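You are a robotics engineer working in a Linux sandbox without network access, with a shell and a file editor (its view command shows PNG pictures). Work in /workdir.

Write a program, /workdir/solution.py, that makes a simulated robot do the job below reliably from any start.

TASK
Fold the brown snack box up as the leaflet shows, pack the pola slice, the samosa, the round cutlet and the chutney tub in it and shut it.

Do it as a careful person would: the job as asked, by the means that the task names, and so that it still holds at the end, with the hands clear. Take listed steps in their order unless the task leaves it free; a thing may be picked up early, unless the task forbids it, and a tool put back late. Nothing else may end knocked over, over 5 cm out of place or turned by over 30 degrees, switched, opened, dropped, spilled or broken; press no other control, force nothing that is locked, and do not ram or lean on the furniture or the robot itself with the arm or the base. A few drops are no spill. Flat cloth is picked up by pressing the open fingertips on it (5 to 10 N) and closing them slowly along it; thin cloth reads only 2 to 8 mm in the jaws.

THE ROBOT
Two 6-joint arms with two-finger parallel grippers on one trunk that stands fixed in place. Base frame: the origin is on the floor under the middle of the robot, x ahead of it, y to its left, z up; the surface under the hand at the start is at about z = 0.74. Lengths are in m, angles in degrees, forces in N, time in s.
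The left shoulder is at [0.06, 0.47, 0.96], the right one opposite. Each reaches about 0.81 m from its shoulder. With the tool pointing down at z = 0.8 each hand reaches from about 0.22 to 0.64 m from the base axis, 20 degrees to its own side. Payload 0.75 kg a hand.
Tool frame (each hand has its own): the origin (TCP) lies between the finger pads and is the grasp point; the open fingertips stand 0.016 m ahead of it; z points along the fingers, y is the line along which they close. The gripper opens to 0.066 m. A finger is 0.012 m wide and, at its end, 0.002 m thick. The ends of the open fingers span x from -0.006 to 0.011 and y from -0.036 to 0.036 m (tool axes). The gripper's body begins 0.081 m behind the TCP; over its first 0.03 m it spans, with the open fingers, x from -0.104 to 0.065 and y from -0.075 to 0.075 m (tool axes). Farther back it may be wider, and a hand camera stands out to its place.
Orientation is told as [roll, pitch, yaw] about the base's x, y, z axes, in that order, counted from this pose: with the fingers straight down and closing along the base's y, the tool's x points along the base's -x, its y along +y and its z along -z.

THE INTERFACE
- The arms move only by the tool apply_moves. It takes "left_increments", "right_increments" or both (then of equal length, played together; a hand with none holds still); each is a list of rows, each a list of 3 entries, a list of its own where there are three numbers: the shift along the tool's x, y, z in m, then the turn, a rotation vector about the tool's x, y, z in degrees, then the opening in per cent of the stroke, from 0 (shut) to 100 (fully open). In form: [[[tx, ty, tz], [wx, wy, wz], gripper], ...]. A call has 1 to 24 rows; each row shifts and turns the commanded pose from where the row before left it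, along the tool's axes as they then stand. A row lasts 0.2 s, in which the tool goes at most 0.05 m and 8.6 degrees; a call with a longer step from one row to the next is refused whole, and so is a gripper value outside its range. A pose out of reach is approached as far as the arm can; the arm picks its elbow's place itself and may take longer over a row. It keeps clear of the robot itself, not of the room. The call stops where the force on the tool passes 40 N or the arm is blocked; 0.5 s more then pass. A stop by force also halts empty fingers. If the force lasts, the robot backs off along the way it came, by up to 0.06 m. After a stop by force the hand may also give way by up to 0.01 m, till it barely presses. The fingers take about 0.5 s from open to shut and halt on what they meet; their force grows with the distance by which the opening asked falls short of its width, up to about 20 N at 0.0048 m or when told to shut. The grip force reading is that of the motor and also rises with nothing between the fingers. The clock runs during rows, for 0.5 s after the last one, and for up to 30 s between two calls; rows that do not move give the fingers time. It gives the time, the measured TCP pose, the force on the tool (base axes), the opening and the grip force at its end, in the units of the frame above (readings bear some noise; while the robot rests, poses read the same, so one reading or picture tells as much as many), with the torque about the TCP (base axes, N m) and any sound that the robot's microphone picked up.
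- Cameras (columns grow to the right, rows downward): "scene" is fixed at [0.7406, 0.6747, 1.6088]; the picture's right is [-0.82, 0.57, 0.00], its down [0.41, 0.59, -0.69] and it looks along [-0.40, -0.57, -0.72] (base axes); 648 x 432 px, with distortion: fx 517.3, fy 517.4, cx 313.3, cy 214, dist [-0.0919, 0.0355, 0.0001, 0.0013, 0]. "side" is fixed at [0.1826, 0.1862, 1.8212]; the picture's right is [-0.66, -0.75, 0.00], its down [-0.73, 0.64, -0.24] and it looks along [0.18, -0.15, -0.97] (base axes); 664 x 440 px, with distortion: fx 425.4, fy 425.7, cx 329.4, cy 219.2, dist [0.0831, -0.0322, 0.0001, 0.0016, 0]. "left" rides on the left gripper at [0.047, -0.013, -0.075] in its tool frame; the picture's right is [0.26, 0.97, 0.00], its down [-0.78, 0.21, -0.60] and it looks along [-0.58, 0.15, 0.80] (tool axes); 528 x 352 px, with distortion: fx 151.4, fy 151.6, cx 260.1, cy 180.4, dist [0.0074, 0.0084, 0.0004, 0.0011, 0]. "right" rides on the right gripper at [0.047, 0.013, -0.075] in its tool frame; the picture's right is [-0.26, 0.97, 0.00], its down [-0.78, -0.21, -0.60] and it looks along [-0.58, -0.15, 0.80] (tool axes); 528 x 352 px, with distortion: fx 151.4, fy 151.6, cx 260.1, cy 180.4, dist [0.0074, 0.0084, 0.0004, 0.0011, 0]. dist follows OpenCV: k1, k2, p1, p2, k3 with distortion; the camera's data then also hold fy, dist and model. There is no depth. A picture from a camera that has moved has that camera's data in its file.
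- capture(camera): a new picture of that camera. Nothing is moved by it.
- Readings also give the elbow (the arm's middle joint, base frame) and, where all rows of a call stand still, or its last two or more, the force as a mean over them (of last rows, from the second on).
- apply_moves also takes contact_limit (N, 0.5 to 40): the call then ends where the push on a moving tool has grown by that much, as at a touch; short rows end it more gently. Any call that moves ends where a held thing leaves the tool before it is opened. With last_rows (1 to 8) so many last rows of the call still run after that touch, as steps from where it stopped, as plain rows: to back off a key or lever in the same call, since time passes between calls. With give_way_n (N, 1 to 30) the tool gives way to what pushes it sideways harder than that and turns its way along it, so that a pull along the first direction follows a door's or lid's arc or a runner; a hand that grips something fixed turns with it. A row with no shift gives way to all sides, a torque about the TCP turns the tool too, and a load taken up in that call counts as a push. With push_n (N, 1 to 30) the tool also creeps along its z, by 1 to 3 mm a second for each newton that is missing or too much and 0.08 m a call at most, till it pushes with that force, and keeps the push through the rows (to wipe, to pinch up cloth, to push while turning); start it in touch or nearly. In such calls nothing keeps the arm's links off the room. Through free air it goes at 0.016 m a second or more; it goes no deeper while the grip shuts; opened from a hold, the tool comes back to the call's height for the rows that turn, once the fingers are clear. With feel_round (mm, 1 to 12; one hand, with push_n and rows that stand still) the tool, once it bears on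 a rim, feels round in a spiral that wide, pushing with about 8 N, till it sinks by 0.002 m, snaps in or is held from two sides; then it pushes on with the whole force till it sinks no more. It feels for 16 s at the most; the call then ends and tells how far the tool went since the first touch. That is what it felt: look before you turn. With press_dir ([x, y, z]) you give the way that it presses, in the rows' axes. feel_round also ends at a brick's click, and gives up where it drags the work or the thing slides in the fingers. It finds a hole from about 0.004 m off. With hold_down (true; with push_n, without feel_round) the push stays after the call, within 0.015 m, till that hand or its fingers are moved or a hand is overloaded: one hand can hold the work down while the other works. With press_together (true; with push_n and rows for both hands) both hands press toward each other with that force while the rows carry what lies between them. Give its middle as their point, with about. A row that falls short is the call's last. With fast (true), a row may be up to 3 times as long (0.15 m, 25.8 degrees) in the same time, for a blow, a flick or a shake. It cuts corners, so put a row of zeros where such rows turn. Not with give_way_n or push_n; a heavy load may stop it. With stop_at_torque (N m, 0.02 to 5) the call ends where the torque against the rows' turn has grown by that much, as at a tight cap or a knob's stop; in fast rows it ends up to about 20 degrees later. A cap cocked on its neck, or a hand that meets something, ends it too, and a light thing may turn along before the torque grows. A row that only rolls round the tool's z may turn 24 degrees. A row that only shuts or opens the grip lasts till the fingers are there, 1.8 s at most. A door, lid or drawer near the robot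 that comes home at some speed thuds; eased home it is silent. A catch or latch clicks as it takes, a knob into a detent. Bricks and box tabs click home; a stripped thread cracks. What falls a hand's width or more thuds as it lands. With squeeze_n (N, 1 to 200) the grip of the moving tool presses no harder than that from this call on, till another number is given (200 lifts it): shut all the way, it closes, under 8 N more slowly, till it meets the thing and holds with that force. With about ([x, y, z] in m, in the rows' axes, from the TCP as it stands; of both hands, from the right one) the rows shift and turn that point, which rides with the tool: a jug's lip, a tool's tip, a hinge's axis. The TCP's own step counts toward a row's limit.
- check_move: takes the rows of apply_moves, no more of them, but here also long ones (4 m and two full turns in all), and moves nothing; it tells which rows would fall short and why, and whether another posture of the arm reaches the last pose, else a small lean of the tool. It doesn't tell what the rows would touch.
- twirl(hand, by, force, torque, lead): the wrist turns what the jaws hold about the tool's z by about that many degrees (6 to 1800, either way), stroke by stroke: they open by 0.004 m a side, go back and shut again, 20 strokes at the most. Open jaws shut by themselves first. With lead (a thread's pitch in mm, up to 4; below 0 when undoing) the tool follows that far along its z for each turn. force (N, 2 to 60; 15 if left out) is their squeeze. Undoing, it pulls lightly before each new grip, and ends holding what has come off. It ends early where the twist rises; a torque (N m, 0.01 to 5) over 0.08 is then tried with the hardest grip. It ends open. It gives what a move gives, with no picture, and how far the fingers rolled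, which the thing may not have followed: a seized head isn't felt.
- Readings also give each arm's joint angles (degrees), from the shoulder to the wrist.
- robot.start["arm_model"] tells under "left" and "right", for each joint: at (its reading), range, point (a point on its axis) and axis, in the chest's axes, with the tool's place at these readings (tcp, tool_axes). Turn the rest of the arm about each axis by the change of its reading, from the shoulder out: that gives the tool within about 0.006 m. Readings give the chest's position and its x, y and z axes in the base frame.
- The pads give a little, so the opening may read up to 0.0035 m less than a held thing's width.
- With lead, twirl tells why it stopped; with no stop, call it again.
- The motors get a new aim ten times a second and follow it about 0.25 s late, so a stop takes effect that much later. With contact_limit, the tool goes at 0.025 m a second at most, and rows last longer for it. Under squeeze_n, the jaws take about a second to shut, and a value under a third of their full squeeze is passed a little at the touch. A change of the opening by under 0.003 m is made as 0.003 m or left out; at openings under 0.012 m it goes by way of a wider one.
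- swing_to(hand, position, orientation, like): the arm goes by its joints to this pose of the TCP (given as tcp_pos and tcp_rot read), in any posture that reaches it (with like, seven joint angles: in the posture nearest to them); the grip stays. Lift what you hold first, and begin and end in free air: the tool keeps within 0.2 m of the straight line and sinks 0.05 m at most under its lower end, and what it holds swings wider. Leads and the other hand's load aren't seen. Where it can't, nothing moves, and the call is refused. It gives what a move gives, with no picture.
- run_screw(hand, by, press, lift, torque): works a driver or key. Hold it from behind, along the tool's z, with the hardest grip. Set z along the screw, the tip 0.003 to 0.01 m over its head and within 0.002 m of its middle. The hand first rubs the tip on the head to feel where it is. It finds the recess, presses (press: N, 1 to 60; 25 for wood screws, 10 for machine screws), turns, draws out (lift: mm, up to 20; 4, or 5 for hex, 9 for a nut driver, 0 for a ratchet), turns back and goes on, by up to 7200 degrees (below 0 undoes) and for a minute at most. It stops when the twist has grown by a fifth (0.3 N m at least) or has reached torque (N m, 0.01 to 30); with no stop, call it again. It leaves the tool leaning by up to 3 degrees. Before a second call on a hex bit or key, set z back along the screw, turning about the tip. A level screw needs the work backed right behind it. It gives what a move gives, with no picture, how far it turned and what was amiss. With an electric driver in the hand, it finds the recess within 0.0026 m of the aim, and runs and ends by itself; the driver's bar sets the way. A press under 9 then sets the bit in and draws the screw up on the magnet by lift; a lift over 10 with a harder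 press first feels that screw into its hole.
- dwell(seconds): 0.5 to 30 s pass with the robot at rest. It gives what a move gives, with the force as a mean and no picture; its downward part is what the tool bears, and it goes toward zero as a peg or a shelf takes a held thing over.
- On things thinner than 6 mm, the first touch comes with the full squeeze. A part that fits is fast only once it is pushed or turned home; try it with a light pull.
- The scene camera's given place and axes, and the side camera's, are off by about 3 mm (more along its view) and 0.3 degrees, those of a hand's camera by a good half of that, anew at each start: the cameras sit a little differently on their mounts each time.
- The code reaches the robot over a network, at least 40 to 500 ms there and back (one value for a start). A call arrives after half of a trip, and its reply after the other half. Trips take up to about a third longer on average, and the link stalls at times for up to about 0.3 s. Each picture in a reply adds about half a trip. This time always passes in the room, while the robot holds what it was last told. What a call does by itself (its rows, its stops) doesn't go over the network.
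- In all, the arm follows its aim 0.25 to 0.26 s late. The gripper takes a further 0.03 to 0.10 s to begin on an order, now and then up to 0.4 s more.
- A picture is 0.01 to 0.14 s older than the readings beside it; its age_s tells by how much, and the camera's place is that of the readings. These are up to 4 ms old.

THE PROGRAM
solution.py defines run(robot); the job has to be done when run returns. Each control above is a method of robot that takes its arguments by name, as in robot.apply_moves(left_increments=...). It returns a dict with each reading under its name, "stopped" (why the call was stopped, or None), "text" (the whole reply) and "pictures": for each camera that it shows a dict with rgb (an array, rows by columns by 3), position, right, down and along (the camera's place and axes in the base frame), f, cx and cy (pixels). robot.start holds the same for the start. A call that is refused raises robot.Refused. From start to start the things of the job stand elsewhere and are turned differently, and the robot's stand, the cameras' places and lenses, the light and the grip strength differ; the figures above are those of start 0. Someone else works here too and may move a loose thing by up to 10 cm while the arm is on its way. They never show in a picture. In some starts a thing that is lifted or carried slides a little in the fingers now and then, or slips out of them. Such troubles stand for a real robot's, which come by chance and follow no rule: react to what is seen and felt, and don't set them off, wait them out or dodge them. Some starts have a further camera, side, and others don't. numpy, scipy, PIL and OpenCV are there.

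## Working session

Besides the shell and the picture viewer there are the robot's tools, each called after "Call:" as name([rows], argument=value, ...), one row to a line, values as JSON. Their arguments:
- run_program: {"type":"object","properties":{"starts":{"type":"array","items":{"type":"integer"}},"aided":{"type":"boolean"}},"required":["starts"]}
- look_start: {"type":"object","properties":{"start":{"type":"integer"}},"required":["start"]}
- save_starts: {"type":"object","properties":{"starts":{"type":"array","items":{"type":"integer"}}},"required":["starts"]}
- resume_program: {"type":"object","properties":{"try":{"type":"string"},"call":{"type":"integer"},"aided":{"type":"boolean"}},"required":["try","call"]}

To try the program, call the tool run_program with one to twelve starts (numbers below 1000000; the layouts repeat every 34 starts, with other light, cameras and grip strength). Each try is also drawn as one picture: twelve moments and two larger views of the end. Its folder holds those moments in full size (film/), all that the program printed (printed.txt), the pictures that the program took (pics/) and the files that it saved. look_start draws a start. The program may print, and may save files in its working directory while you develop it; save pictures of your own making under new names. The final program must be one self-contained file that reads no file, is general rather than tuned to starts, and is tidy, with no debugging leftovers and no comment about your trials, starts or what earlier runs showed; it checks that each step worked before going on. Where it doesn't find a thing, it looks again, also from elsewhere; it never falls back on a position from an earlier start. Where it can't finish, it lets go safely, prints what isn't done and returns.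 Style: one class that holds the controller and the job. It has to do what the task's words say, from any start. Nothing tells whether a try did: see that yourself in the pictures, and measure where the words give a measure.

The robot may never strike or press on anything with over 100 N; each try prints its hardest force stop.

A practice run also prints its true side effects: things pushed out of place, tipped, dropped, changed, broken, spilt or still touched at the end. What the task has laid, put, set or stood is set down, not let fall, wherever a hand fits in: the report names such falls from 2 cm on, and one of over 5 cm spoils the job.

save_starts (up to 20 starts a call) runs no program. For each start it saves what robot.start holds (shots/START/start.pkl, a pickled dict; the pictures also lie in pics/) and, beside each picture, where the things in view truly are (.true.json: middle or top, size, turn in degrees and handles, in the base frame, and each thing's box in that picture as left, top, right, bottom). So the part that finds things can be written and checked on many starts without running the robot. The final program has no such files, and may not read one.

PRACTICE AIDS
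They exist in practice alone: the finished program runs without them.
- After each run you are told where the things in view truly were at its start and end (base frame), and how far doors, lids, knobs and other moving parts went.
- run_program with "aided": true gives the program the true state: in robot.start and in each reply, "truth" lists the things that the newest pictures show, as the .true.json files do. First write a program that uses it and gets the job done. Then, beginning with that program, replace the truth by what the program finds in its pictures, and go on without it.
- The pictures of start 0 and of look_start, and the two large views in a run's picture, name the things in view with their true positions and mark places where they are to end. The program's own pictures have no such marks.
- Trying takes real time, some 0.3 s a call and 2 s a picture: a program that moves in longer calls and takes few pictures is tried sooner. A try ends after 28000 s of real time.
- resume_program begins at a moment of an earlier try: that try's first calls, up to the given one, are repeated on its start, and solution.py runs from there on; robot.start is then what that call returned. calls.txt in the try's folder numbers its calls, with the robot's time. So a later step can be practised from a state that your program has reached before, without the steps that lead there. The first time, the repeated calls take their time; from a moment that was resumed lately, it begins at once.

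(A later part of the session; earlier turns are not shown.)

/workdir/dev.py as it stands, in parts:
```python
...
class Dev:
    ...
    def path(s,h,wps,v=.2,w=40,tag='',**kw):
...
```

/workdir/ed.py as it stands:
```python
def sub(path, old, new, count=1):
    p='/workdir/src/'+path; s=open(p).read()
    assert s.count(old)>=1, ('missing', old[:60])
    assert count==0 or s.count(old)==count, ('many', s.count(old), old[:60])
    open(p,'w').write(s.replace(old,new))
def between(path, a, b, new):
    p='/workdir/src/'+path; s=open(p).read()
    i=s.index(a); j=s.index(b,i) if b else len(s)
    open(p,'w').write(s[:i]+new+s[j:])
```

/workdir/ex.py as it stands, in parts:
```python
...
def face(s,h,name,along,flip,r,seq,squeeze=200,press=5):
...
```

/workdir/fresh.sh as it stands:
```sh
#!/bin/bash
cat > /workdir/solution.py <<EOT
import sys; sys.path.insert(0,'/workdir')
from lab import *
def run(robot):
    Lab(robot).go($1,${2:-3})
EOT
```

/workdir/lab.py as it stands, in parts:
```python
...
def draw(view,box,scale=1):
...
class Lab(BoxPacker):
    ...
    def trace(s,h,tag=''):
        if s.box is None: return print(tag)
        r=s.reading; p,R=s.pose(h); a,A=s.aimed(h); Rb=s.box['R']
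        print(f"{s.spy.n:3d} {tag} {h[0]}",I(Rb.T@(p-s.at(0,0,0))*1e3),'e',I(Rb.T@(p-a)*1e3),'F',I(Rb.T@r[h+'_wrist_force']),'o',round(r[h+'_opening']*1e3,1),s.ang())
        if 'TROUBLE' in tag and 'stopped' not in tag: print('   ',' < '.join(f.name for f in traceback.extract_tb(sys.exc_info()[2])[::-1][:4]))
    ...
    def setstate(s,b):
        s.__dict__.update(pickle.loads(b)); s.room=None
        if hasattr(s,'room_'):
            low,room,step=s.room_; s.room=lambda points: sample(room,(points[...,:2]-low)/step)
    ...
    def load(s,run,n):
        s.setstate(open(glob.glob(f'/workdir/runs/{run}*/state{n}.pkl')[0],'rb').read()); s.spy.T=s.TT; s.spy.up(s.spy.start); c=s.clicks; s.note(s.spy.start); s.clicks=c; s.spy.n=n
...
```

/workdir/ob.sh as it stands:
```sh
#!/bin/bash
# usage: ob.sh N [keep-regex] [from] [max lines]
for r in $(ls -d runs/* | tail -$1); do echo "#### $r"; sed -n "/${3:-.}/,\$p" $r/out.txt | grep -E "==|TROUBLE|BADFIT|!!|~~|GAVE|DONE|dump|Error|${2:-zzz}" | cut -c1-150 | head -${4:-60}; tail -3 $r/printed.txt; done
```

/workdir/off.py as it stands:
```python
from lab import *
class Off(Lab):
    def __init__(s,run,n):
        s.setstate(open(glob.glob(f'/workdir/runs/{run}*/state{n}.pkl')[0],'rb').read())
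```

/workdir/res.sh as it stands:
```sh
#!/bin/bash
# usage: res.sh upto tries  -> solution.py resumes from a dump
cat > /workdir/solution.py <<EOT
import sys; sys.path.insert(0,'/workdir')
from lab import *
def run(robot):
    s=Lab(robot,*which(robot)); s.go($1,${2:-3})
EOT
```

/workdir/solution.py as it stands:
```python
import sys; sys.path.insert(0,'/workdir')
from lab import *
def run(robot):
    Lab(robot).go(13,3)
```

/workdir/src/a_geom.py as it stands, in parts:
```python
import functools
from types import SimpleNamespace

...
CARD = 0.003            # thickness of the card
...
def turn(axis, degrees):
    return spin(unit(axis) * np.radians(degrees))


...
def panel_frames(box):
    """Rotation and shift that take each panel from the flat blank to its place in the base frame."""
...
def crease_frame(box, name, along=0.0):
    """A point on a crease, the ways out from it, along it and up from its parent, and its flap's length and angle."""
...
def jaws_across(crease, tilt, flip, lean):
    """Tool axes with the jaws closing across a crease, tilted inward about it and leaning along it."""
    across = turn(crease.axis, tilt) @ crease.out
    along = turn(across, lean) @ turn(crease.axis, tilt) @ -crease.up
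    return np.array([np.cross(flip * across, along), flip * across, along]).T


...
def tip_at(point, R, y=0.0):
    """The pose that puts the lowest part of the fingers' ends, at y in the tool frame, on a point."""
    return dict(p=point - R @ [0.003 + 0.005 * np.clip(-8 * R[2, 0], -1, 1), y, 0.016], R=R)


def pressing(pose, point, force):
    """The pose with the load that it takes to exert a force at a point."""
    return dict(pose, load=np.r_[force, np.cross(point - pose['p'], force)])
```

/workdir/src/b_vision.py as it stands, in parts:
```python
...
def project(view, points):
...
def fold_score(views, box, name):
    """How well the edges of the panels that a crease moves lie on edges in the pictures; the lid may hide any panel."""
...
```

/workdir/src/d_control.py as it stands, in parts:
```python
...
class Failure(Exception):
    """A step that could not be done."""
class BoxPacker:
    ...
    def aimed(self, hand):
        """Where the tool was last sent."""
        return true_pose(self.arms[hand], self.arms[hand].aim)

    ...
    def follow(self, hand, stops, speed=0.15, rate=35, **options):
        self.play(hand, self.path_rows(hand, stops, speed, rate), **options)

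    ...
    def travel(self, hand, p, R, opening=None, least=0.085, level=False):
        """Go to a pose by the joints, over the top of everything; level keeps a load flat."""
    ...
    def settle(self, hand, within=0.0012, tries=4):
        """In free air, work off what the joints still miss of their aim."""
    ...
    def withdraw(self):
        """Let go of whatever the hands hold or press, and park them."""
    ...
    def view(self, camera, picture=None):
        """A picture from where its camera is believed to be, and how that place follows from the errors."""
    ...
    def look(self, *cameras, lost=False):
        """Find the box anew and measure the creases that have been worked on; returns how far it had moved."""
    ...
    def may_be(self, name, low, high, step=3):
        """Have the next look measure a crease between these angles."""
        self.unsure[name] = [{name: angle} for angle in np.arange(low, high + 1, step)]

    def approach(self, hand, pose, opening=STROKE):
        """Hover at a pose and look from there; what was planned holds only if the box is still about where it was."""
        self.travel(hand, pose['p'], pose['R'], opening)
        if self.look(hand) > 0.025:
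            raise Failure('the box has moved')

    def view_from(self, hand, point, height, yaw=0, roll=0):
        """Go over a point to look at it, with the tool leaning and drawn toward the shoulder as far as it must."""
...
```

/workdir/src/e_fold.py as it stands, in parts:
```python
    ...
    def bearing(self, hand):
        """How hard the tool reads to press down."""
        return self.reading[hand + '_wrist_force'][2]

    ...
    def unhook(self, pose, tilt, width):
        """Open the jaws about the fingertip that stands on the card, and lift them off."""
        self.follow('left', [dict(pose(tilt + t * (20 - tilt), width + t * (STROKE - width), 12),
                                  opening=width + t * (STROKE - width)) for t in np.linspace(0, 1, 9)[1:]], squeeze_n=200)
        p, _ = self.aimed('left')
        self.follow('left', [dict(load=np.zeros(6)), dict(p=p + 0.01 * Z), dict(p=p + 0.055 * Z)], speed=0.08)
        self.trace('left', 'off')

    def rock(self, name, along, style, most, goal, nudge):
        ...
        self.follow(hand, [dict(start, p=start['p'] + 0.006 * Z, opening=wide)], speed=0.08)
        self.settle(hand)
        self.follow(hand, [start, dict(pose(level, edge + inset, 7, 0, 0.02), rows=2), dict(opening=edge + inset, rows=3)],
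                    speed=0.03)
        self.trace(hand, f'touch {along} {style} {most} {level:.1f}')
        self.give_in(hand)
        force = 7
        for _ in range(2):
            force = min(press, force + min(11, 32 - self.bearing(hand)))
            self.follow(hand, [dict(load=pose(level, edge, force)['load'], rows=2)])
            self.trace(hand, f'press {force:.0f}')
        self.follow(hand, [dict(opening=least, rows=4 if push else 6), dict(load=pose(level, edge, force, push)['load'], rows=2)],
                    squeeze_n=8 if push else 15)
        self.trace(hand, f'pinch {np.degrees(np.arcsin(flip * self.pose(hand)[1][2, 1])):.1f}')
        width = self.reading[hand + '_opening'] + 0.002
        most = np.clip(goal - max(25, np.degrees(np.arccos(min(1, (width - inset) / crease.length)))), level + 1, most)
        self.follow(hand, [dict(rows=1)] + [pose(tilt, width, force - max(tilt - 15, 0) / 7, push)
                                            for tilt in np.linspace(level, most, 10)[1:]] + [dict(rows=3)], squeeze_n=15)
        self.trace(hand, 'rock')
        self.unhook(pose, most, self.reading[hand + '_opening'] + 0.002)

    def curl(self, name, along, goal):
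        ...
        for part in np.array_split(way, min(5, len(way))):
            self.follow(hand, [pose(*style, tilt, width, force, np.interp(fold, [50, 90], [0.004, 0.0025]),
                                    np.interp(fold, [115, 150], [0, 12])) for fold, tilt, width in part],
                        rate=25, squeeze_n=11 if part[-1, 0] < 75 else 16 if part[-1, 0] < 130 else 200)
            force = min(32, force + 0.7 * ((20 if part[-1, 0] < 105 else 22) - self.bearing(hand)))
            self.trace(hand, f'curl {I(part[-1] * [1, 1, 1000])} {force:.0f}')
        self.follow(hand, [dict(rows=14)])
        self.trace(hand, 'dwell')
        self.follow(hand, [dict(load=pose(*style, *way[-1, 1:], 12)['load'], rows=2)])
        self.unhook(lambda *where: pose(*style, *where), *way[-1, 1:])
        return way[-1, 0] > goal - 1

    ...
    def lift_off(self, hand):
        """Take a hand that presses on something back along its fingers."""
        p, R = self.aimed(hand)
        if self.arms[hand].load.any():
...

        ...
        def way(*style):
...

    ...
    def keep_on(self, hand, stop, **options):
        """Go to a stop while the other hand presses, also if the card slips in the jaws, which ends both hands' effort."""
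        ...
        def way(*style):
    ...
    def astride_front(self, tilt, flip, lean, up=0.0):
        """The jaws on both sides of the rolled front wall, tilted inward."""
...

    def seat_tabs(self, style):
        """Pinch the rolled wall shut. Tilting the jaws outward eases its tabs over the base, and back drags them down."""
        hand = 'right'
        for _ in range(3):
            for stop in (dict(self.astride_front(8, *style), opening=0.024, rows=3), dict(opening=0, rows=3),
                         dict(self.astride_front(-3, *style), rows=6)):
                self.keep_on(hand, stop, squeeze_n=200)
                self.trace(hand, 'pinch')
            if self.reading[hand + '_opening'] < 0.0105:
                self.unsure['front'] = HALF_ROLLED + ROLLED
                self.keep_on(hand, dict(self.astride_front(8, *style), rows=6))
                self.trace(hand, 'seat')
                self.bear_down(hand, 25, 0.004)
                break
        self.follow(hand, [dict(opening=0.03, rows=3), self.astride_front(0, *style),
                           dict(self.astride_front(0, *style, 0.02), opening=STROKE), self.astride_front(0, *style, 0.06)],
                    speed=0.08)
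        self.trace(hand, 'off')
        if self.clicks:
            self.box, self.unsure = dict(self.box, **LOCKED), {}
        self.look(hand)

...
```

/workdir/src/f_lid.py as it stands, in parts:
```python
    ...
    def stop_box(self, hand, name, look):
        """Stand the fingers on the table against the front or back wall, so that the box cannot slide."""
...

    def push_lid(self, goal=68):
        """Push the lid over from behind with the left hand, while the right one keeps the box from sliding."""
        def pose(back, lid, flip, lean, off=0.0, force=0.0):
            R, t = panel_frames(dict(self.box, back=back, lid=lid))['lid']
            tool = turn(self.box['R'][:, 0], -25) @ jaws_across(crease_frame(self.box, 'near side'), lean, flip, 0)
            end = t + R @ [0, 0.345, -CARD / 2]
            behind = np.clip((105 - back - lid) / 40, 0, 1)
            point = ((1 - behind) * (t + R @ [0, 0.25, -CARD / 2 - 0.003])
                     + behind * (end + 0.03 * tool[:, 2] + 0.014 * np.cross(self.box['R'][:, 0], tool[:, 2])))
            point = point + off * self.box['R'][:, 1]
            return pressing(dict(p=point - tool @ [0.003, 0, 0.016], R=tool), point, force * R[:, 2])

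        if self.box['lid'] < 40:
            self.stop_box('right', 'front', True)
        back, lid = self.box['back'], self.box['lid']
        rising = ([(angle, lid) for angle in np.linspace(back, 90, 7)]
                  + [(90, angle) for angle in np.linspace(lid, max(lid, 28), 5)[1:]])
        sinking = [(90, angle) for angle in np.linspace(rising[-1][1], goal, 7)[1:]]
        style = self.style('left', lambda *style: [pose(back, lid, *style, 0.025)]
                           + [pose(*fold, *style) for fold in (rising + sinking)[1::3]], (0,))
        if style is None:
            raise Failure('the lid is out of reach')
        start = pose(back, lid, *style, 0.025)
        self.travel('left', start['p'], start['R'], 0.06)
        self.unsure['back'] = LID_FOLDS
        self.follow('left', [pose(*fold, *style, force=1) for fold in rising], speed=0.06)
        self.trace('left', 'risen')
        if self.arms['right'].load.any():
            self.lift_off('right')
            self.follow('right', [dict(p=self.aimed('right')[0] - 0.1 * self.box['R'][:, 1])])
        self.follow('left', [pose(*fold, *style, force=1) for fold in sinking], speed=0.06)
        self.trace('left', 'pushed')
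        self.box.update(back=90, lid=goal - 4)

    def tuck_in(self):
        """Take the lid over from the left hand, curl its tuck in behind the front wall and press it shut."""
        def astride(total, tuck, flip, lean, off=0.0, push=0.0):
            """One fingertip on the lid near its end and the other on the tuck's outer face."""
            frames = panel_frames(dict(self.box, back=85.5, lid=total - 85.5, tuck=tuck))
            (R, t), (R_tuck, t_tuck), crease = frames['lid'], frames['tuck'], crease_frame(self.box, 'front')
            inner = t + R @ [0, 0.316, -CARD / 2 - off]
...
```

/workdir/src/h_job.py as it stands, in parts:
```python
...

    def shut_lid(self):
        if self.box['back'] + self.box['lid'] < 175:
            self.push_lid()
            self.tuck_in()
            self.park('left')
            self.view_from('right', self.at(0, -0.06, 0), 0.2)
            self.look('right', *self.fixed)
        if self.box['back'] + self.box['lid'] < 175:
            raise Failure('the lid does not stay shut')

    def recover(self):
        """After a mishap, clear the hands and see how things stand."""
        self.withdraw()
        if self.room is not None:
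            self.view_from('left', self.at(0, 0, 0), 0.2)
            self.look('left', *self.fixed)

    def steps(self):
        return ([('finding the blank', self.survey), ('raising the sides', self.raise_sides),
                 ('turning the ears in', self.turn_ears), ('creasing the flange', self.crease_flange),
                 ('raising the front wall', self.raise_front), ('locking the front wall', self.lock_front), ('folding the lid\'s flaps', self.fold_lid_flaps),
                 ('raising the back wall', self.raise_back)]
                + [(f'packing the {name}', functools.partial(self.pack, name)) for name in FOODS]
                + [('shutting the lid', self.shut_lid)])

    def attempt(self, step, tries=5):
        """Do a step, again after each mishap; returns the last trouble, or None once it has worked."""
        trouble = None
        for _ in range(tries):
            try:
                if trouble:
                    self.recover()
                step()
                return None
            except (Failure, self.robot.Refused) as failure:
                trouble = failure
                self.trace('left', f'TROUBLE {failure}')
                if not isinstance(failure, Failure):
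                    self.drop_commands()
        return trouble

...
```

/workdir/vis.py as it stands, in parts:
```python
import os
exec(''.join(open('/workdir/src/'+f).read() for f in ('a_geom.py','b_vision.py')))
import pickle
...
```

```bash
cd /workdir && cat > /tmp/t2.py <<'EOF'
import sys; sys.path.insert(0,'/workdir')
from off import *
st,rd,cams,pics,tb=pickle.load(open('runs/120_start17/look0817.pkl','rb'))
s=Off.__new__(Off); s.setstate(st); s.reading=rd
views=[s.view(c,p) for c,p in pics]
fit=s.fit(views,s.box,0.006,2,(16,12,8,5,3,3))
print(fit.share,{k:round(fit.box[k]) for k in ('back','lid','tuck')},[c for c,_ in pics])
for lid in (70,74,78,82,86,88,90,92,94,96):
    print(lid,[round(fold_score([v],dict(fit.box,back=87,lid=lid),'back'),1) for v in fit.views])
ims=[]
for v in fit.views:
    px=project(v,fit.box['p'][None])[0][0]
    for b in (dict(fit.box,back=87,lid=93.5),dict(fit.box,back=87,lid=75)):
        im=draw(v,b,2.5); x,y=(px*2.5).astype(int); 
        ims.append(cv2.getRectSubPix(im,(450,400),(float(x),float(y))))
cv2.imwrite('/tmp/a.jpg',np.vstack([np.hstack(ims[0::2]),np.hstack(ims[1::2])]))
EOF
python3 /tmp/t2.py; sed -n 87,134p src/b_vision.py
```

```text
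0.820831607296565 {'back': 87, 'lid': 91, 'tuck': 87} ['right', 'scene', 'side']
70 [np.float64(49.9), np.float64(74.9), np.float64(49.6)]
74 [np.float64(47.7), np.float64(72.9), np.float64(49.3)]
78 [np.float64(55.2), np.float64(76.2), np.float64(48.4)]
82 [np.float64(67.4), np.float64(66.0), np.float64(45.6)]
86 [np.float64(88.8), np.float64(64.6), np.float64(45.5)]
88 [np.float64(99.5), np.float64(67.4), np.float64(45.5)]
90 [np.float64(108.2), np.float64(75.2), np.float64(44.6)]
92 [np.float64(93.7), np.float64(74.9), np.float64(43.7)]
94 [np.float64(80.0), np.float64(65.0), np.float64(39.9)]
96 [np.float64(92.2), np.float64(72.6), np.float64(41.7)]
def visible_rims(view, frames):
    """The card's edges that this camera can see, with their pixels, normals and what lies behind them."""
    R = np.array([frames[name][0] for name in NAMES])[RIM_PANEL]
    t = np.array([frames[name][1] for name in NAMES])[RIM_PANEL]
    middle = np.einsum('nij,nj->ni', R, RIM_POINT) + t
    outward, face = np.einsum('nij,nj->ni', R, RIM_NORMAL), R[:, :, 2]
    tangent = np.cross(face, outward)
    sight = middle - view['position']
    across = unit(np.cross(tangent, sight))
    across *= np.where(np.sum(across * outward, 1) < 0, -1, 1)[:, None]
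    lean = np.sum(across * face, 1)
    joined = RIM_JOINED >= 0
    point = middle + CARD / 2 * np.where(joined[:, None], across, np.sign(lean)[:, None] * face)
    pixel, depth = project(view, point)
    step = project(view, point + 1e-4 * tangent)[0] - pixel
    normal = unit(np.c_[step[:, 1], -step[:, 0]])
    normal *= np.sign(np.sum(normal * (project(view, point + 1e-4 * across)[0] - pixel), 1))[:, None]
    height, width = view['tan'].shape
    distance = np.linalg.norm(sight, axis=1)
    seen = (depth > 0.02) & (pixel > 3).all(1) & (pixel < [width - 4, height - 4]).all(1)
    everyone = np.arange(len(point))
    front = panel_hits(frames, view['position'], unit(point - view['position']))
    front[everyone, RIM_PANEL] = np.inf
    front[everyone[joined], RIM_JOINED[joined]] = np.inf
    seen &= front.min(1) > distance - 0.004
    margin = np.maximum(0.001, distance / view['focus'][0])[:, None]
    behind = panel_hits(frames, view['position'], unit(point + margin * across - view['position']))
    behind[everyone, RIM_PANEL] = np.inf
    bare = ~np.isfinite(behind.min(1))
    over = ~bare & (abs(np.sum(unit(sight) * np.array([frames[n][0][:, 2] for n in NAMES])[behind.argmin(1)], 1))
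                    * (behind.min(1) - distance).clip(0, 1) > 0.008)
    other = np.array([frames[name][0][:, 2] for name in NAMES])[np.maximum(RIM_JOINED, 0)]
    facing = np.sum(face * unit(sight), 1)
    skyline = facing * np.sum(other * sight, 1) < 0
    close = distance < 0.0016 * view['focus'][0]
    edge = np.where(joined, skyline & (RIM_JOINED > RIM_PANEL), (RIM_JOINED == -1) | (close & (abs(lean) < 0.7)))
    edge &= seen & (bare | over)
    level = joined & seen & (RIM_JOINED > RIM_PANEL) & (np.sum(face * other, 1) > 0.97) & (facing < -0.25) & close
    point = np.where(level[:, None], middle + CARD / 2 * face, point)
    keep = np.flatnonzero(edge | level)
    pixel = project(view, point[keep])[0]
    scale = np.sum((project(view, (point + 1e-4 * outward)[keep])[0] - pixel) * normal[keep], 1) / 0.1
    spacing = 0.006 * np.linalg.norm(step, axis=1) / 1e-4
    weight = np.clip(spacing / 4, 0.15, 1.5) * np.where(level, 0.4, np.where(bare, 1, 0.6))
    return dict(index=keep, point=point[keep], pixel=pixel, normal=normal[keep], bare=bare[keep],
                crease=level[keep], scale=abs(scale), weight=weight[keep])
```

View /tmp/a.jpg

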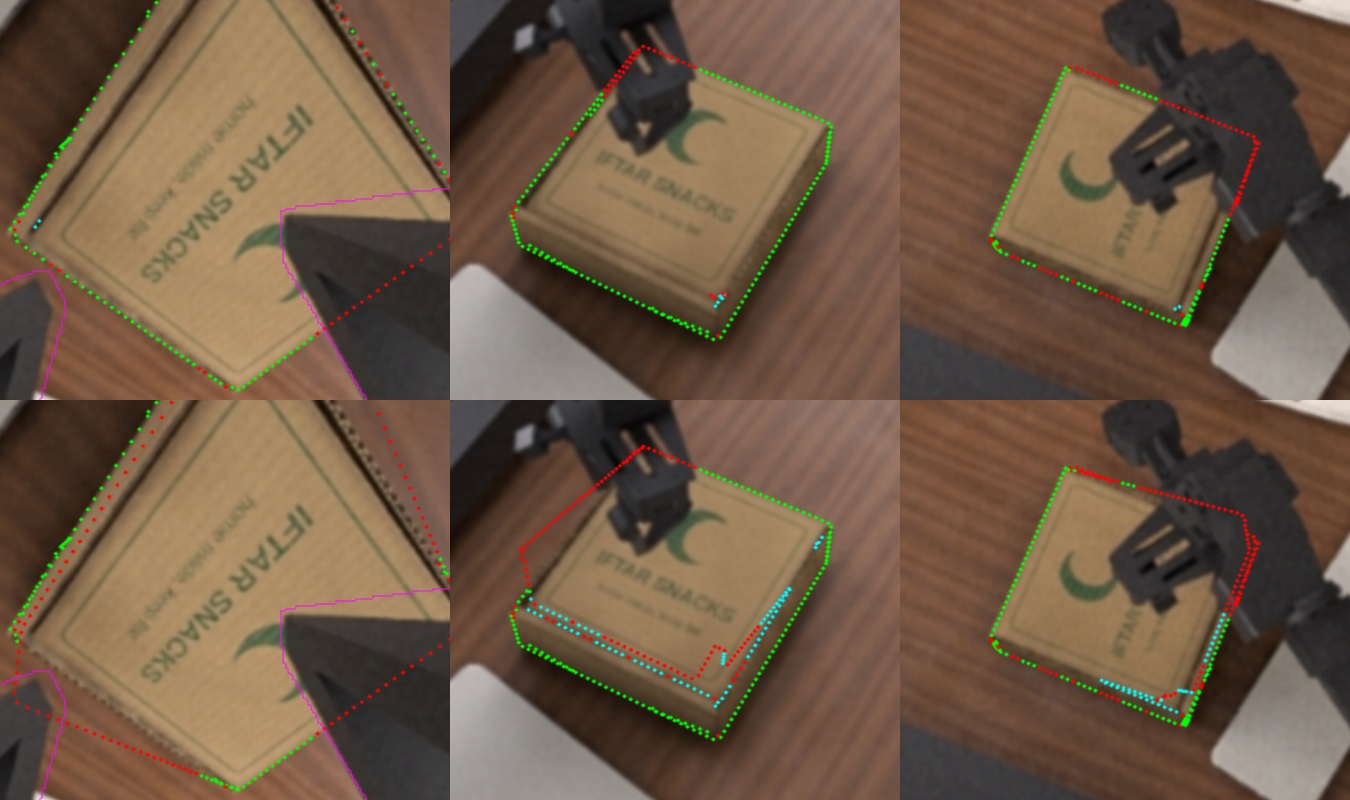

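```bash
cd /workdir && cat > /tmp/e.py <<'EOF'
from ed import *
between('f_lid.py','    def push_lid(',None,'''    def push_lid(self, goal=68):
        """Push the lid over from behind with the left hand, while the right one keeps the box from sliding.

        Toward the end the left hand leans well back, which leaves room for the right one."""
        def pose(back, lid, flip, lean, off=0.0, force=0.0):
            R, t = panel_frames(dict(self.box, back=back, lid=lid))['lid']
            late = np.clip((back + lid - 120) / 35, 0, 1)
            tool = turn(self.box['R'][:, 0], -25 - late * more) @ jaws_across(crease_frame(self.box, 'near side'), lean, flip, 0)
            end = t + R @ [0, 0.345, -CARD / 2]
            behind = np.clip((105 - back - lid) / 40, 0, 1)
            point = ((1 - behind) * (t + R @ [0, 0.25 - 0.015 * late, -CARD / 2 - 0.003])
                     + behind * (end + 0.03 * tool[:, 2] + 0.014 * np.cross(self.box['R'][:, 0], tool[:, 2])))
            point = point + off * self.box['R'][:, 1]
            return pressing(dict(p=point - tool @ [0.003, 0, 0.016], R=tool), point, force * R[:, 2])

        if self.box['back'] + self.box['lid'] < 138:
            self.stop_box('right', 'front', True)
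        back, lid = self.box['back'], self.box['lid']
        upright = np.clip(back + lid - 75, 32, 48)
        rising = [(angle, min(lid, 90 + upright - angle)) for angle in np.linspace(back, 90, 7)]
        rising += [(90, angle) for angle in np.linspace(rising[-1][1], upright, 5)[1:]]
        sinking = [(90, angle) for angle in np.linspace(upright, goal, 7)[1:]]
        if back + lid >= 138:
            rising, sinking = [(back, lid)], [(90, max(goal, back + lid - 90))]
        for more in (17, 12, 7):
            style = self.style('left', lambda *style: [pose(back, lid, *style, 0.025)]
                               + [pose(*fold, *style) for fold in (rising + sinking)[::-3][::-1]], (0,))
            if style:
                break
        else:
            raise Failure('the lid is out of reach')
        start = pose(back, lid, *style, 0.025)
        self.travel('left', start['p'], start['R'], 0.06)
        self.lid_unsure()
        self.follow('left', [pose(*fold, *style, force=1) for fold in rising], speed=0.06)
        self.trace('left', f'risen {style} {more}')
        if self.arms['right'].load.any():
            self.lift_off('right')
            self.follow('right', [dict(p=self.aimed('right')[0] - 0.1 * self.box['R'][:, 1])])
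        self.follow('left', [pose(*fold, *style, force=1) for fold in sinking], speed=0.06)
        self.trace('left', 'pushed')
        self.box.update(back=90, lid=goal - 4)

    def lid_unsure(self):
        self.unsure = dict(back=LID_FOLDS)
        self.may_be('tuck', 45, 90, 5)

    def on_lid(self, total, tilt, force, flip, lean):
        """One fingertip on the lid near its end, with the back wall and the lid folded this far together."""
        R, t = panel_frames(dict(self.box, back=86.5, lid=total - 86.5))['lid']
        point, tool = t + R @ [0, 0.316, -CARD / 2], jaws_across(crease_frame(self.box, 'front'), tilt, flip, lean)
        return dict(pressing(tip_at(point, tool, -flip * 0.027), point, -force * Z), opening=0.054, rows=3)

    def tuck_in(self):
        """Take the lid over from the left hand, curl its tuck in behind the front wall and press it shut."""
        def astride(total, tuck, flip, lean, off=0.0, push=0.0):
            """One fingertip on the lid near its end and the other on the tuck's outer face."""
            frames = panel_frames(dict(self.box, back=85.5, lid=total - 85.5, tuck=tuck))
            (R, t), (R_tuck, t_tuck), crease = frames['lid'], frames['tuck'], crease_frame(self.box, 'front')
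            inner = t + R @ [0, 0.316, -CARD / 2 - off]
            outer = t_tuck + R_tuck @ [0, np.interp(total, [163, 170], [0.368, 0.362]), -CARD / 2 - off]
            span = outer - inner
            tool = jaws_across(crease, np.degrees(np.arctan2(span[2], span @ crease.out)), flip, lean)
            return dict(pressing(tip_at((inner + outer) / 2, tool), outer, 0.7 * (off == 0) * R[:, 2] - push * R[:, 1]),
                        opening=np.linalg.norm(span))

        hand, total, tuck = 'right', self.box['back'] + self.box['lid'], self.box['tuck']
        style = self.style(hand, lambda *style: [astride(total, tuck, *style, 0.02), astride(161, 103, *style),
                                                 astride(171, 100, *style), self.on_lid(180, 0, 0, *style)])
        if style is None:
            raise Failure('the tuck is out of reach')
        over = astride(total, tuck, *style, 0.03)
        self.unsure = dict(back=[dict(back=back, lid=total - back) for back in (76, 83, 90) for total in range(138, 171, 2)])
        try:
            self.approach(hand, dict(over, p=over['p'] + 0.03 * crease_frame(self.box, 'front').out))
        finally:
            self.lid_unsure()
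        total, tuck = self.box['back'] + self.box['lid'], self.box['tuck']
        self.follow(hand, [astride(total, tuck, *style, 0.012)], speed=0.06)
        self.settle(hand)
        self.follow(hand, [astride(angle, tuck, *style) for angle in np.linspace(total, 158, 4)], speed=0.04)
        self.trace(hand, f'astride {style}')
        p, R = self.aimed('left')
        self.follow('left', [dict(p=p - 0.03 * R[:, 2], load=np.zeros(6)),
                             dict(p=p - 0.03 * R[:, 2] + 0.1 * self.box['R'][:, 1])])
        self.stop_box('left', 'back', False)
        for t in (0.25, 0.5, 0.75, 1):
            self.keep_on(hand, astride(158 + 3 * t, tuck + t * (104 - tuck), *style, push=3 * t), rate=20)
            self.trace(hand, 'tuck')
        for total in (163, 165, 168, 171):
            self.keep_on(hand, astride(total, 104 - 0.5 * (total - 161), *style, push=3))
            self.trace(hand, f'down {total}')
        for stop in ((172, -25, 1), (174, -10, 2), (178, 0, 3)):
            self.keep_on(hand, self.on_lid(*stop, *style))
            self.trace(hand, f'press {stop}')
        self.press_home(style)

    def press_lid(self):
        """Press down a lid whose tuck is already behind the front wall."""
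        total = self.box['back'] + self.box['lid']
        style = self.style('right', lambda *style: [self.on_lid(angle, 0, 0, *style) for angle in (total - 10, 181)])
        if style is None:
            raise Failure('the lid is out of reach')
        self.approach('right', self.on_lid(total - 10, 0, 0, *style))
        self.lid_unsure()
        self.press_home(style)

    def press_home(self, style):
        """Press ever harder till the fingertip is down at the height of the shut lid, and take both hands off."""
        hand = 'right'
        for force in (4, 8, 12):
            self.keep_on(hand, dict(self.on_lid(181, 0, force, *style), rows=8))
            self.trace(hand, f'home {force}')
            if (home := self.pose(hand)[0][2] < self.aimed(hand)[0][2] + 0.002):
                break
        self.follow(hand, [dict(rows=10)])
        self.lift_off('left')
        self.lift_off(hand)
        self.box.update(back=87, lid=93, tuck=87)
        if not home:
            raise Failure('the lid does not go right down')

''')
between('h_job.py','    def shut_lid(','    def steps(','''    def shut_lid(self):
        if self.box['back'] + self.box['lid'] < 170:
            self.push_lid()
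            self.tuck_in()
        else:
            self.press_lid()
        self.recover()
        if self.box['back'] + self.box['lid'] < 175:
            raise Failure('the lid does not stay shut')

    def recover(self):
        """Clear the hands and see how things stand: first from afar, so that a hand can go over the box safely."""
        self.withdraw()
        if self.room is not None:
            unsure = self.unsure
            with contextlib.suppress(Failure):
                self.look(*self.fixed)
            self.unsure = unsure
            hand, y = ('right', -0.07) if self.box['back'] > 20 else ('left', 0)
            self.view_from(hand, self.at(0, y, 0), 0.17)
            self.look(hand, *self.fixed)

''')
sub('h_job.py','''                 ('raising the front wall', self.raise_front), ('locking the front wall', self.lock_front), ('folding the lid\\'s flaps', self.fold_lid_flaps),
                 ('raising the back wall', self.raise_back)]''','''                 ('raising the front wall', self.raise_front), ('locking the front wall', self.lock_front),
                 ('folding the flaps of the lid', self.fold_lid_flaps), ('raising the back wall', self.raise_back)]''')
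sub('a_geom.py','import functools\n','import contextlib\nimport functools\n')
EOF
python3 /tmp/e.py; ./res.sh 13 3
```

```text
(no output)
```

Call:
resume_program(try="runs/121_start9", call=876, aided=true)

```text
start 9: the program ran to its end; ended at 1612 s after 57 calls; force stops 2, the hardest at 40 N; side effects: none; picture: runs/122_start9/film.png
truly, at the start (base frame, m): brown snack box middle [0.369, 0.126, 0.741], turned 6.0 degrees; pola slice middle [0.287, -0.21, 0.761], turned 96.0 degrees; brown snack box inside top [0.369, 0.127, 0.743], turned 6.0 degrees; samosa middle [0.369, -0.2, 0.759], turned 96.0 degrees; round cutlet middle [0.453, -0.191, 0.759], turned -84.0 degrees; chutney tub middle [0.536, -0.183, 0.761], turned 96.0 degrees; small white board middle [0.411, -0.196, 0.745], turned 96.0 degrees; brown snack box left front ear middle [0.262, -0.013, 0.741], turned to -0.0 degrees (shut 90.0, open 0.0); green napkin middle [0.588, -0.464, 0.763], its own corners [[0.603, -0.467, 0.741], [0.621, -0.36, 0.741], [0.556, -0.395, 0.754], [0.571, -0.583, 0.741]], 23% lying open; brown snack box left side middle [0.249, 0.114, 0.741], turned to 0.0 degrees (shut 90.0, open 0.0); brown snack box front wall middle [0.381, 0.0, 0.741], turned to -0.0 degrees (shut 90.0, open 0.0); brown snack box wall top middle [0.384, -0.027, 0.741], turned to -0.0 degrees (shut 90.0, open 0.0); brown snack box inner wall middle [0.387, -0.054, 0.741], turned to 0.0 degrees (shut 90.0, open 0.0); brown snack box left back ear middle [0.237, 0.239, 0.741], turned to 0.0 degrees (shut 90.0, open 0.0); brown snack box right front ear middle [0.502, 0.011, 0.741], turned to -0.0 degrees (shut 90.0, open 0.0); brown snack box right side middle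 [0.489, 0.137, 0.741], turned to 0.0 degrees (shut 90.0, open 0.0)
truly, at the end (base frame, m): brown snack box middle [0.386, 0.015, 0.741], turned 0.0 degrees; pola slice middle [0.423, 0.06, 0.754], turned -91.0 degrees; brown snack box inside top [0.386, 0.016, 0.743], turned 0.0 degrees; samosa middle [0.349, 0.061, 0.752], turned -14.0 degrees; green napkin middle [0.588, -0.464, 0.763], its own corners [[0.603, -0.467, 0.741], [0.621, -0.36, 0.741], [0.556, -0.395, 0.754], [0.571, -0.583, 0.741]], 23% lying open; small white board middle [0.412, -0.196, 0.745], turned 96.0 degrees; brown snack box wall top middle [0.385, -0.084, 0.79], turned to 80.4 degrees (shut 90.0, open 0.0); brown snack box left front ear middle [0.317, -0.083, 0.766], turned to 89.6 degrees (shut 90.0, open 0.0); brown snack box front wall middle [0.385, -0.087, 0.766], turned to 89.5 degrees (shut 90.0, open 0.0); brown snack box inner wall middle [0.385, -0.08, 0.767], turned to 99.0 degrees (shut 90.0, open 0.0)
truly, parts that move: brown snack box left front ear turns from 90 (shut) to 0 (open) degrees: -0 at the start, -35.5 to 153.5 on the way, 89.6 at the end; brown snack box left side turns from 90 (shut) to 0 (open) degrees: 0 at the start, 0 to 148.5 on the way, 89.5 at the end; brown snack box front wall turns from 90 (shut) to 0 (open) degrees: -0 at the start, -0.2 to 90.5 on the way, 89.5 at the end; brown snack box wall top turns from 90 (shut) to 0 (open) degrees: -0 at the start, -0.9 to 97.4 on the way, 80.4 at the end; brown snack box inner wall turns from 90 (shut) to 0 (open) degrees: 0 at the start, -0.6 to 109.2 on the way, 99 at the end; brown snack box left back ear turns from 90 (shut) to 0 (open) degrees: 0 at the start, -35.5 to 157.3 on the way, 89.7 at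 the end; brown snack box right front ear turns from 90 (shut) to 0 (open) degrees: -0 at the start, -54.8 to 152 on the way, 89.6 at the end; brown snack box right side turns from 90 (shut) to 0 (open) degrees: 0 at the start, 0 to 153.4 on the way, 89.7 at the end
```

```bash
cd /workdir && ./ob.sh 1 '.' . 40
```

```text
#### runs/122_start9
== shutting the lid
878 FIT 120 0.79 d -1,0 -0.0 
885 stop r 2,-111,16 e 2,1,-2 F 1,2,9 o 59.8 T=386,32,0
889 risen (-1, 0) 17 l 1,59,150 e 1,3,-2 F -3,4,1 o 59.9 lid=32 T=386,31,0
892 pushed l -2,32,99 e -2,0,-1 F 1,-1,3 o 59.9 back=90 lid=65 fbe=90 T=386,22,0
895 FIT 148 0.93 d 1,-1 -0.1 back=88/90 lid=69/66
897 astride (1, 0) r -2,-74,125 e 1,0,-1 F 4,4,0 o 46.1 lid=68
905 stop l 0,113,18 e 0,0,0 F -2,4,16 o 60.1 back=88 tuck=66 T=387,17,0
906 tuck r -2,-75,120 e 1,-1,-2 F 5,4,0 o 43.2 back=85 lid=74 tuck=69
907 tuck r -2,-75,116 e 1,0,-1 F 4,3,0 o 40.7 tuck=81
908 tuck r -3,-75,113 e 0,0,-1 F 4,2,0 o 38.0 lid=75 tuck=92 T=386,17,0
909 tuck r -3,-75,109 e 0,-1,-1 F 5,0,-1 o 34.6 tuck=102
910 down 163 r -3,-77,103 e 0,0,-1 F 1,-3,3 o 34.6 lid=77
911 down 165 r -4,-79,97 e -1,-1,-2 F -2,-5,2 o 34.4 lid=79 T=385,17,-1
912 down 168 r -4,-80,89 e -1,-1,-3 F -3,-6,3 o 34.9 back=86 lid=82 tuck=100 T=385,17,0
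913 down 171 r -4,-81,82 e -1,0,-1 F 0,-3,3 o 32.9 lid=84 tuck=102 T=386,17,0
914 press (172, -25, 1) r -7,-90,75 e -4,1,-2 F -3,-1,2 o 54.2 lid=85 tuck=90 T=385,15,0
915 press (174, -10, 2) r -4,-91,77 e -1,-1,-2 F -4,-4,2 o 54.2 lid=87 T=386,15,0
916 press (178, 0, 3) r -5,-91,70 e -2,-2,-3 F -3,-4,2 o 54.0 back=87 lid=91 tuck=88
917 home 4 r -5,-91,60 e -2,-2,-4 F 1,0,3 o 54.2 lid=94 tuck=86
927 FIT 238 0.82 d -2,1 -0.4 back=87/88 lid=74/94! tuck=79/85!
931 BADFIT 313 0.88 d -2,1 -0.5 back=87/88 lid=90/94 tuck=76/85!
dump 931 step 13 real 77s
DONE
```

```bash
cd /workdir && for r in runs/121_start*; do echo "## $r"; sed '/shutting/,$d' $r/out.txt | grep -B3 -A1 -E '!!' | cut -c1-140; done | head -90
```

```text
## runs/121_start0
370 roll 41 r 4,-89,43 e -1,-3,-4 F -5,-4,6 o 40.6 front=88 top=97 inner=36
371 roll 32 r 4,-86,42 e -1,0,1 F -1,-5,7 o 33.9 front=90 nfe=90
372 roll 27 r 4,-89,41 e -1,0,4 F 2,-2,7 o 29.3 top=98 inner=42
   !! 373 apply_moves stopped in row 3 (right hand): the held thing left the tool; the commanded pose is now the measured one []
377 pinch r 4,-90,42 e -4,7,5 F -3,-2,4 o 24.6 inner=54 T=370,102,0
--
424 roll 31 r 6,-87,35 e 0,0,-5 F 2,3,2 o 30.8 front=88 top=73 nfe=90 ffe=90
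425 roll 29 r 5,-88,34 e 0,-1,-5 F 3,2,-1 o 28.9 top=74 inner=78
426 roll 27 r 5,-89,34 e 0,-1,-3 F 5,2,-2 o 26.1 inner=80
   !! 427 apply_moves stopped in row 3 (right hand): the held thing left the tool; the commanded pose is now the measured one []
431 pinch r 4,-93,36 e -3,3,-1 F 1,5,2 o 23.8 top=80 inner=87 ns=88 fs=88
--
628 press 18 l 0,367,16 e -3,5,-1 F 2,1,25 o 44.1 
629 press 25 l 0,367,16 e -3,5,-1 F 1,0,30 o 44.1 
630 pinch -3.6 l 0,369,16 e -3,6,-1 F 1,10,37 o 40.2 T=400,88,4
   !! 631 apply_moves stopped in row 2 (left hand): the force on the tool passed its limit at 42 N (the readings []
631 TROUBLE the left arm was stopped l 0,368,17 e 0,0,0 F -1,-3,8 o 44.9 T=400,87,4
## runs/121_start5
137 press 18 l -119,-3,17 e 0,0,0 F 1,3,24 o 54.0 
138 press 26 l -119,-2,17 e 0,1,0 F 1,0,32 o 54.0 
139 pinch -3.6 l -119,-3,17 e 0,0,-1 F -7,-1,27 o 53.8 
   !! 140 apply_moves stopped in row 12 (left hand): the force on the tool passed its limit at 40 N (the reading []
140 TROUBLE the left arm was stopped l -101,-2,28 e 0,0,0 F 3,-1,-3 o 35.3 front=1 ns=18 T=402,264,-1
--
402 roll 47 r 3,-91,48 e 0,-4,-2 F -5,-6,5 o 46.2 top=80 inner=46
403 roll 38 r 3,-87,43 e 0,-1,-2 F -4,-7,5 o 38.6 front=90 top=88 inner=40 nfe=92 ffe=92
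404 roll 32 r 4,-91,40 e 1,-4,0 F 0,-4,9 o 30.2 top=93 inner=48
   !! 405 apply_moves stopped in row 2 (right hand): the held thing left the tool; the commanded pose is now the measured one []
   !! 406 swing_to stopped (right hand): the held thing left the tool; the commanded pose is now the measured one []
409 roll 27 r 5,-89,39 e 2,-1,3 F -4,-15,6 o 28.6 top=95 nfe=90 ffe=90 T=375,79,0
   !! 410 apply_moves stopped in row 2 (right hand): the held thing left the tool; the commanded pose is now the measured one []
   !! 414 apply_moves stopped in row 3 (right hand): the held thing left the tool; the commanded pose is now the measured one []
418 pinch r 4,-92,38 e 1,5,2 F 3,4,2 o 24.1 front=89 top=97 inner=61 T=376,81,0
--
443 press 18 l -109,246,17 e 2,-1,-1 F -4,4,26 o 46.2 
444 press 24 l -109,246,16 e 2,-1,-1 F -5,3,33 o 46.2 
445 pinch -3.7 l -109,246,17 e 2,-1,-1 F -14,2,31 o 46.2 T=399,79,0
   !! 446 apply_moves stopped in row 12 (left hand): the force on the tool passed its limit at 40 N (the reading []
446 TROUBLE the left arm was stopped l -91,246,29 e 0,0,0 F 2,-1,-1 o 30.8 nw=20 T=401,78,-1
--
483 curl 77,19,46 16 l -86,248,25 e -5,1,0 F -7,1,25 o 45.4 nw=64
484 curl 101,29,35 14 l -83,248,26 e -11,1,1 F -10,3,23 o 35.6 nw=72 T=404,77,-1
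485 curl 125,33,24 12 l -75,247,26 e -10,0,3 F -10,1,24 o 29.7 nw=70 T=411,74,-2
   !! 486 apply_moves stopped in row 2 (left hand): the force on the tool passed its limit at 42 N (the readings []
486 TROUBLE the left arm was stopped l -70,246,31 e 0,0,0 F 0,0,5 o 18.5 nw=82 T=413,74,-2
## runs/121_start9
194 curl 138,33,29 16 l -61,-2,25 e -2,1,0 F -8,1,22 o 27.4 ns=135 nfe=-1
195 curl 156,33,20 12 l -60,-3,23 e -5,0,1 F -12,4,27 o 21.8 ns=143 nfe=-18 nbe=-18
196 dwell l -59,-3,23 e -4,0,1 F -12,3,24 o 21.1 ns=145 nfe=-24 nbe=-24 T=416,259,0
   !! 198 apply_moves stopped in row 1 (left hand): the force on the tool passed its limit at 40 N (the readings []
198 TROUBLE the left arm was stopped l -61,-3,25 e 0,0,0 F -2,-1,4 o 26.6 ns=128 nfe=-8 nbe=-8 T=418,258,0
--
255 curl 144,33,32 19 l -53,-2,25 e -3,1,0 F -10,3,25 o 29.9 ns=142 nfe=-16 nbe=-16
256 curl 156,33,25 17 l -53,-2,24 e -5,1,1 F -12,2,25 o 25.4 ns=147 nfe=-28 nbe=-28
257 dwell l -52,-2,24 e -4,1,1 F -11,2,24 o 24.7 ns=148 nfe=-34 nbe=-34
   !! 259 apply_moves stopped in row 2 (left hand): the force on the tool passed its limit at 40 N (the readings []
259 TROUBLE the left arm was stopped l -53,-2,27 e 0,0,0 F 0,0,2 o 30.1 ns=136 nfe=-15 nbe=-15 T=406,261,-1
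--
432 roll 49 r 3,-91,52 e 0,-4,-4 F -4,-5,5 o 48.1 top=85 inner=32 ns=90
433 roll 47 r 3,-91,50 e 0,-4,-1 F -5,-6,7 o 48.1 top=83 inner=38
434 roll 39 r 4,-87,43 e 1,-1,-2 F -3,-8,4 o 39.2 front=88 top=92 inner=36
   !! 435 apply_moves stopped in row 2 (right hand): the held thing left the tool; the commanded pose is now the measured one []
439 roll 32 r 2,-89,37 e -1,-3,-3 F -2,-5,-2 o 31.3 front=90 top=97 inner=44 fs=90
   !! 440 apply_moves stopped in row 2 (right hand): the held thing left the tool; the commanded pose is now the measured one []
444 roll 27 r 3,-90,38 e 0,-2,2 F 1,-6,10 o 26.8 inner=48
   !! 445 apply_moves stopped in row 3 (right hand): the held thing left the tool; the commanded pose is now the measured one []
449 pinch r 2,-93,37 e -1,4,1 F 3,6,2 o 22.7 inner=59
```

```bash
cd /workdir && for r in runs/121_start0 runs/121_start9; do echo "## $r"; sed -n '/locking/,/dump/p' $r/out.txt | grep -v '!!' | cut -c1-130 | awk '/pinch|seat|bear|off|TROUBLE|FIT|~~|roll 2/'; done | head -70
```

```text
## runs/121_start0
348 FIT 74 0.82 d -3,0 -0.5 
372 roll 27 r 4,-89,41 e -1,0,4 F 2,-2,7 o 29.3 top=98 inner=42
377 pinch r 4,-90,42 e -4,7,5 F -3,-2,4 o 24.6 inner=54 T=370,102,0
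378 pinch r 4,-91,42 e -4,6,5 F -4,-3,4 o 20.3 top=96 inner=61
379 pinch r 4,-94,43 e -3,3,7 F 0,3,4 o 16.8 front=89 inner=64 T=370,103,0
380 pinch r 5,-90,42 e -3,7,5 F -5,-5,4 o 24.2 inner=58
381 pinch r 5,-90,42 e -3,6,5 F -4,-6,5 o 19.5 top=94 inner=65
382 pinch r 5,-94,44 e -2,3,7 F 1,2,7 o 16.0 top=92 inner=69
383 pinch r 6,-90,43 e -2,7,6 F -3,-4,4 o 24.2 inner=62
384 pinch r 6,-90,43 e -2,7,6 F 0,0,6 o 18.7 front=90 top=89 inner=71
385 pinch r 7,-95,44 e -1,2,7 F -1,1,6 o 11.3 front=89 top=72 inner=101 ns=88 fs=88 T=370,104,0
386 off r 8,-98,94 e 1,-1,-3 F 0,0,-2 o 65.9 
389 FIT 245 0.66 d -1,-1 0.5 front=54/52 top=48/56! inner=60/56
390 TROUBLE the tabs of the front wall have not clicked l 1,92,91 e 0,0,-3 F 2,-2,-2 o 40.2 front=52 top=56 inner=56 ns=86 fs=86 n
398 FIT 385 0.82 d -1,-1 0.3 front=55/52
400 FIT 65 0.61 d -1,0 0.5 
404 FIT 67 0.87 d -1,-2 0.3 
416 roll 24 r 9,-88,66 e 4,3,14 F -4,-9,17 o 24.2 front=91 top=49 inner=59 ns=87 nfe=93 ffe=92
417 roll 22 r 9,-88,66 e 4,3,16 F 0,-2,20 o 23.0 top=50 inner=58
418 roll 20 r 9,-89,67 e 4,3,18 F -1,-4,18 o 21.1 top=52 ffe=93
425 roll 29 r 5,-88,34 e 0,-1,-5 F 3,2,-1 o 28.9 top=74 inner=78
426 roll 27 r 5,-89,34 e 0,-1,-3 F 5,2,-2 o 26.1 inner=80
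431 pinch r 4,-93,36 e -3,3,-1 F 1,5,2 o 23.8 top=80 inner=87 ns=88 fs=88
432 pinch r 4,-95,36 e -4,2,-1 F -4,-3,3 o 9.7 front=90 top=70 inner=110 T=369,106,0
433 pinch r 4,-97,36 e -4,0,-1 F 3,5,1 o 8.6 T=368,106,0
   ~~ 434 ['heard: click, click']
434 seat r 4,-94,35 e -4,2,-1 F -4,-7,0 o 9.7 top=80 inner=101
436 off r 9,-98,94 e 1,-1,-3 F 0,-1,-2 o 65.5 front=90 inner=100
437 FIT 42 0.70 d -1,0 0.4 
## runs/121_start9
412 FIT 75 0.86 d 1,4 0.0 
444 roll 27 r 3,-90,38 e 0,-2,2 F 1,-6,10 o 26.8 inner=48
449 pinch r 2,-93,37 e -1,4,1 F 3,6,2 o 22.7 inner=59
450 pinch r 2,-93,37 e -1,4,2 F -2,-3,2 o 20.2 top=92 inner=67
451 pinch r 2,-100,39 e -1,-3,3 F 2,1,5 o 8.5 top=71 inner=109 ns=88 T=368,91,0
   ~~ 452 ['heard: click, click']
452 seat r 2,-98,38 e -1,-1,2 F -7,-12,5 o 9.5 top=80 inner=101
454 off r 0,-98,91 e -3,-1,-4 F 0,0,-2 o 65.5 inner=100
455 FIT 49 0.76 d -1,3 0.3 
```

```bash
cd /workdir && cat > /tmp/e.py <<'EOF'
from ed import *
sub('e_fold.py','''        self.follow('left', [dict(pose(tilt + t * (20 - tilt), width + t * (STROKE - width), 12),
                                  opening=width + t * (STROKE - width)) for t in np.linspace(0, 1, 9)[1:]], squeeze_n=200)
''','''        self.follow('left', [dict(pose(tilt + t * (20 - tilt), width + t * (STROKE - width), 12),
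                                  opening=width + (t - 0.125) * (STROKE - width)) for t in np.linspace(0, 1, 9)[1:]]
                    + [dict(opening=STROKE)], squeeze_n=200)
''')
sub('e_fold.py','force + min(11, 32 - self.bearing(hand))','force + min(11, 30 - self.bearing(hand))')
sub('e_fold.py','force - max(tilt - 15, 0) / 7','force - max(tilt - 15, 0) / 5')
sub('e_fold.py',"self.follow(hand, [dict(load=pose(*style, *way[-1, 1:], 12)['load'], rows=2)])","self.follow(hand, [dict(load=pose(*style, *way[-1, 1:], 7)['load'], rows=2)])")
between('e_fold.py','''        hand = 'right'
        for _ in range(3):
            for stop in (dict(self.astride_front(8''','''                self.unsure['front'] = HALF_ROLLED + ROLLED
''','''        hand, load = 'right', np.zeros(6)
        for _ in range(5):
            for stop in (dict(self.astride_front(8, *style), opening=0.024, rows=3), dict(opening=0, rows=3),
                         dict(self.astride_front(-3, *style), rows=6)):
                self.keep_on(hand, dict(stop, load=load), squeeze_n=200)
                self.trace(hand, 'pinch')
            too_high = self.pose(hand)[0][2] - self.aimed(hand)[0][2]
            load = load - np.r_[np.clip(700 * too_high, 0, 4) * Z, 0, 0, 0]
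            if self.reading[hand + '_opening'] < 0.0125:
''')
sub('e_fold.py','''self.keep_on(hand, dict(self.astride_front(8, *style), rows=6))''','''self.keep_on(hand, dict(self.astride_front(8, *style), load=load, rows=6))''')
sub('h_job.py','tries=5','tries=7')
sub('h_job.py','except (Failure, self.robot.Refused) as failure:','except Exception as failure:')
sub('h_job.py','''                self.trace('left', f'TROUBLE {failure}')''','''                self.trace('left', f'TROUBLE {failure!r}')''')
EOF
python3 /tmp/e.py; sed -n '/def seat_tabs/,/self.trace(hand, .off/p' src/e_fold.py | head -24; ./fresh.sh 13 4
```

```text
    def seat_tabs(self, style):
        """Pinch the rolled wall shut. Tilting the jaws outward eases its tabs over the base, and back drags them down."""
        hand, load = 'right', np.zeros(6)
        for _ in range(5):
            for stop in (dict(self.astride_front(8, *style), opening=0.024, rows=3), dict(opening=0, rows=3),
                         dict(self.astride_front(-3, *style), rows=6)):
                self.keep_on(hand, dict(stop, load=load), squeeze_n=200)
                self.trace(hand, 'pinch')
            too_high = self.pose(hand)[0][2] - self.aimed(hand)[0][2]
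            load = load - np.r_[np.clip(700 * too_high, 0, 4) * Z, 0, 0, 0]
            if self.reading[hand + '_opening'] < 0.0125:
                self.unsure['front'] = HALF_ROLLED + ROLLED
                self.keep_on(hand, dict(self.astride_front(8, *style), load=load, rows=6))
                self.trace(hand, 'seat')
                self.bear_down(hand, 25, 0.004)
                break
        self.follow(hand, [dict(opening=0.03, rows=3), self.astride_front(0, *style),
                           dict(self.astride_front(0, *style, 0.02), opening=STROKE), self.astride_front(0, *style, 0.06)],
                    speed=0.08)
        self.trace(hand, 'off')
```

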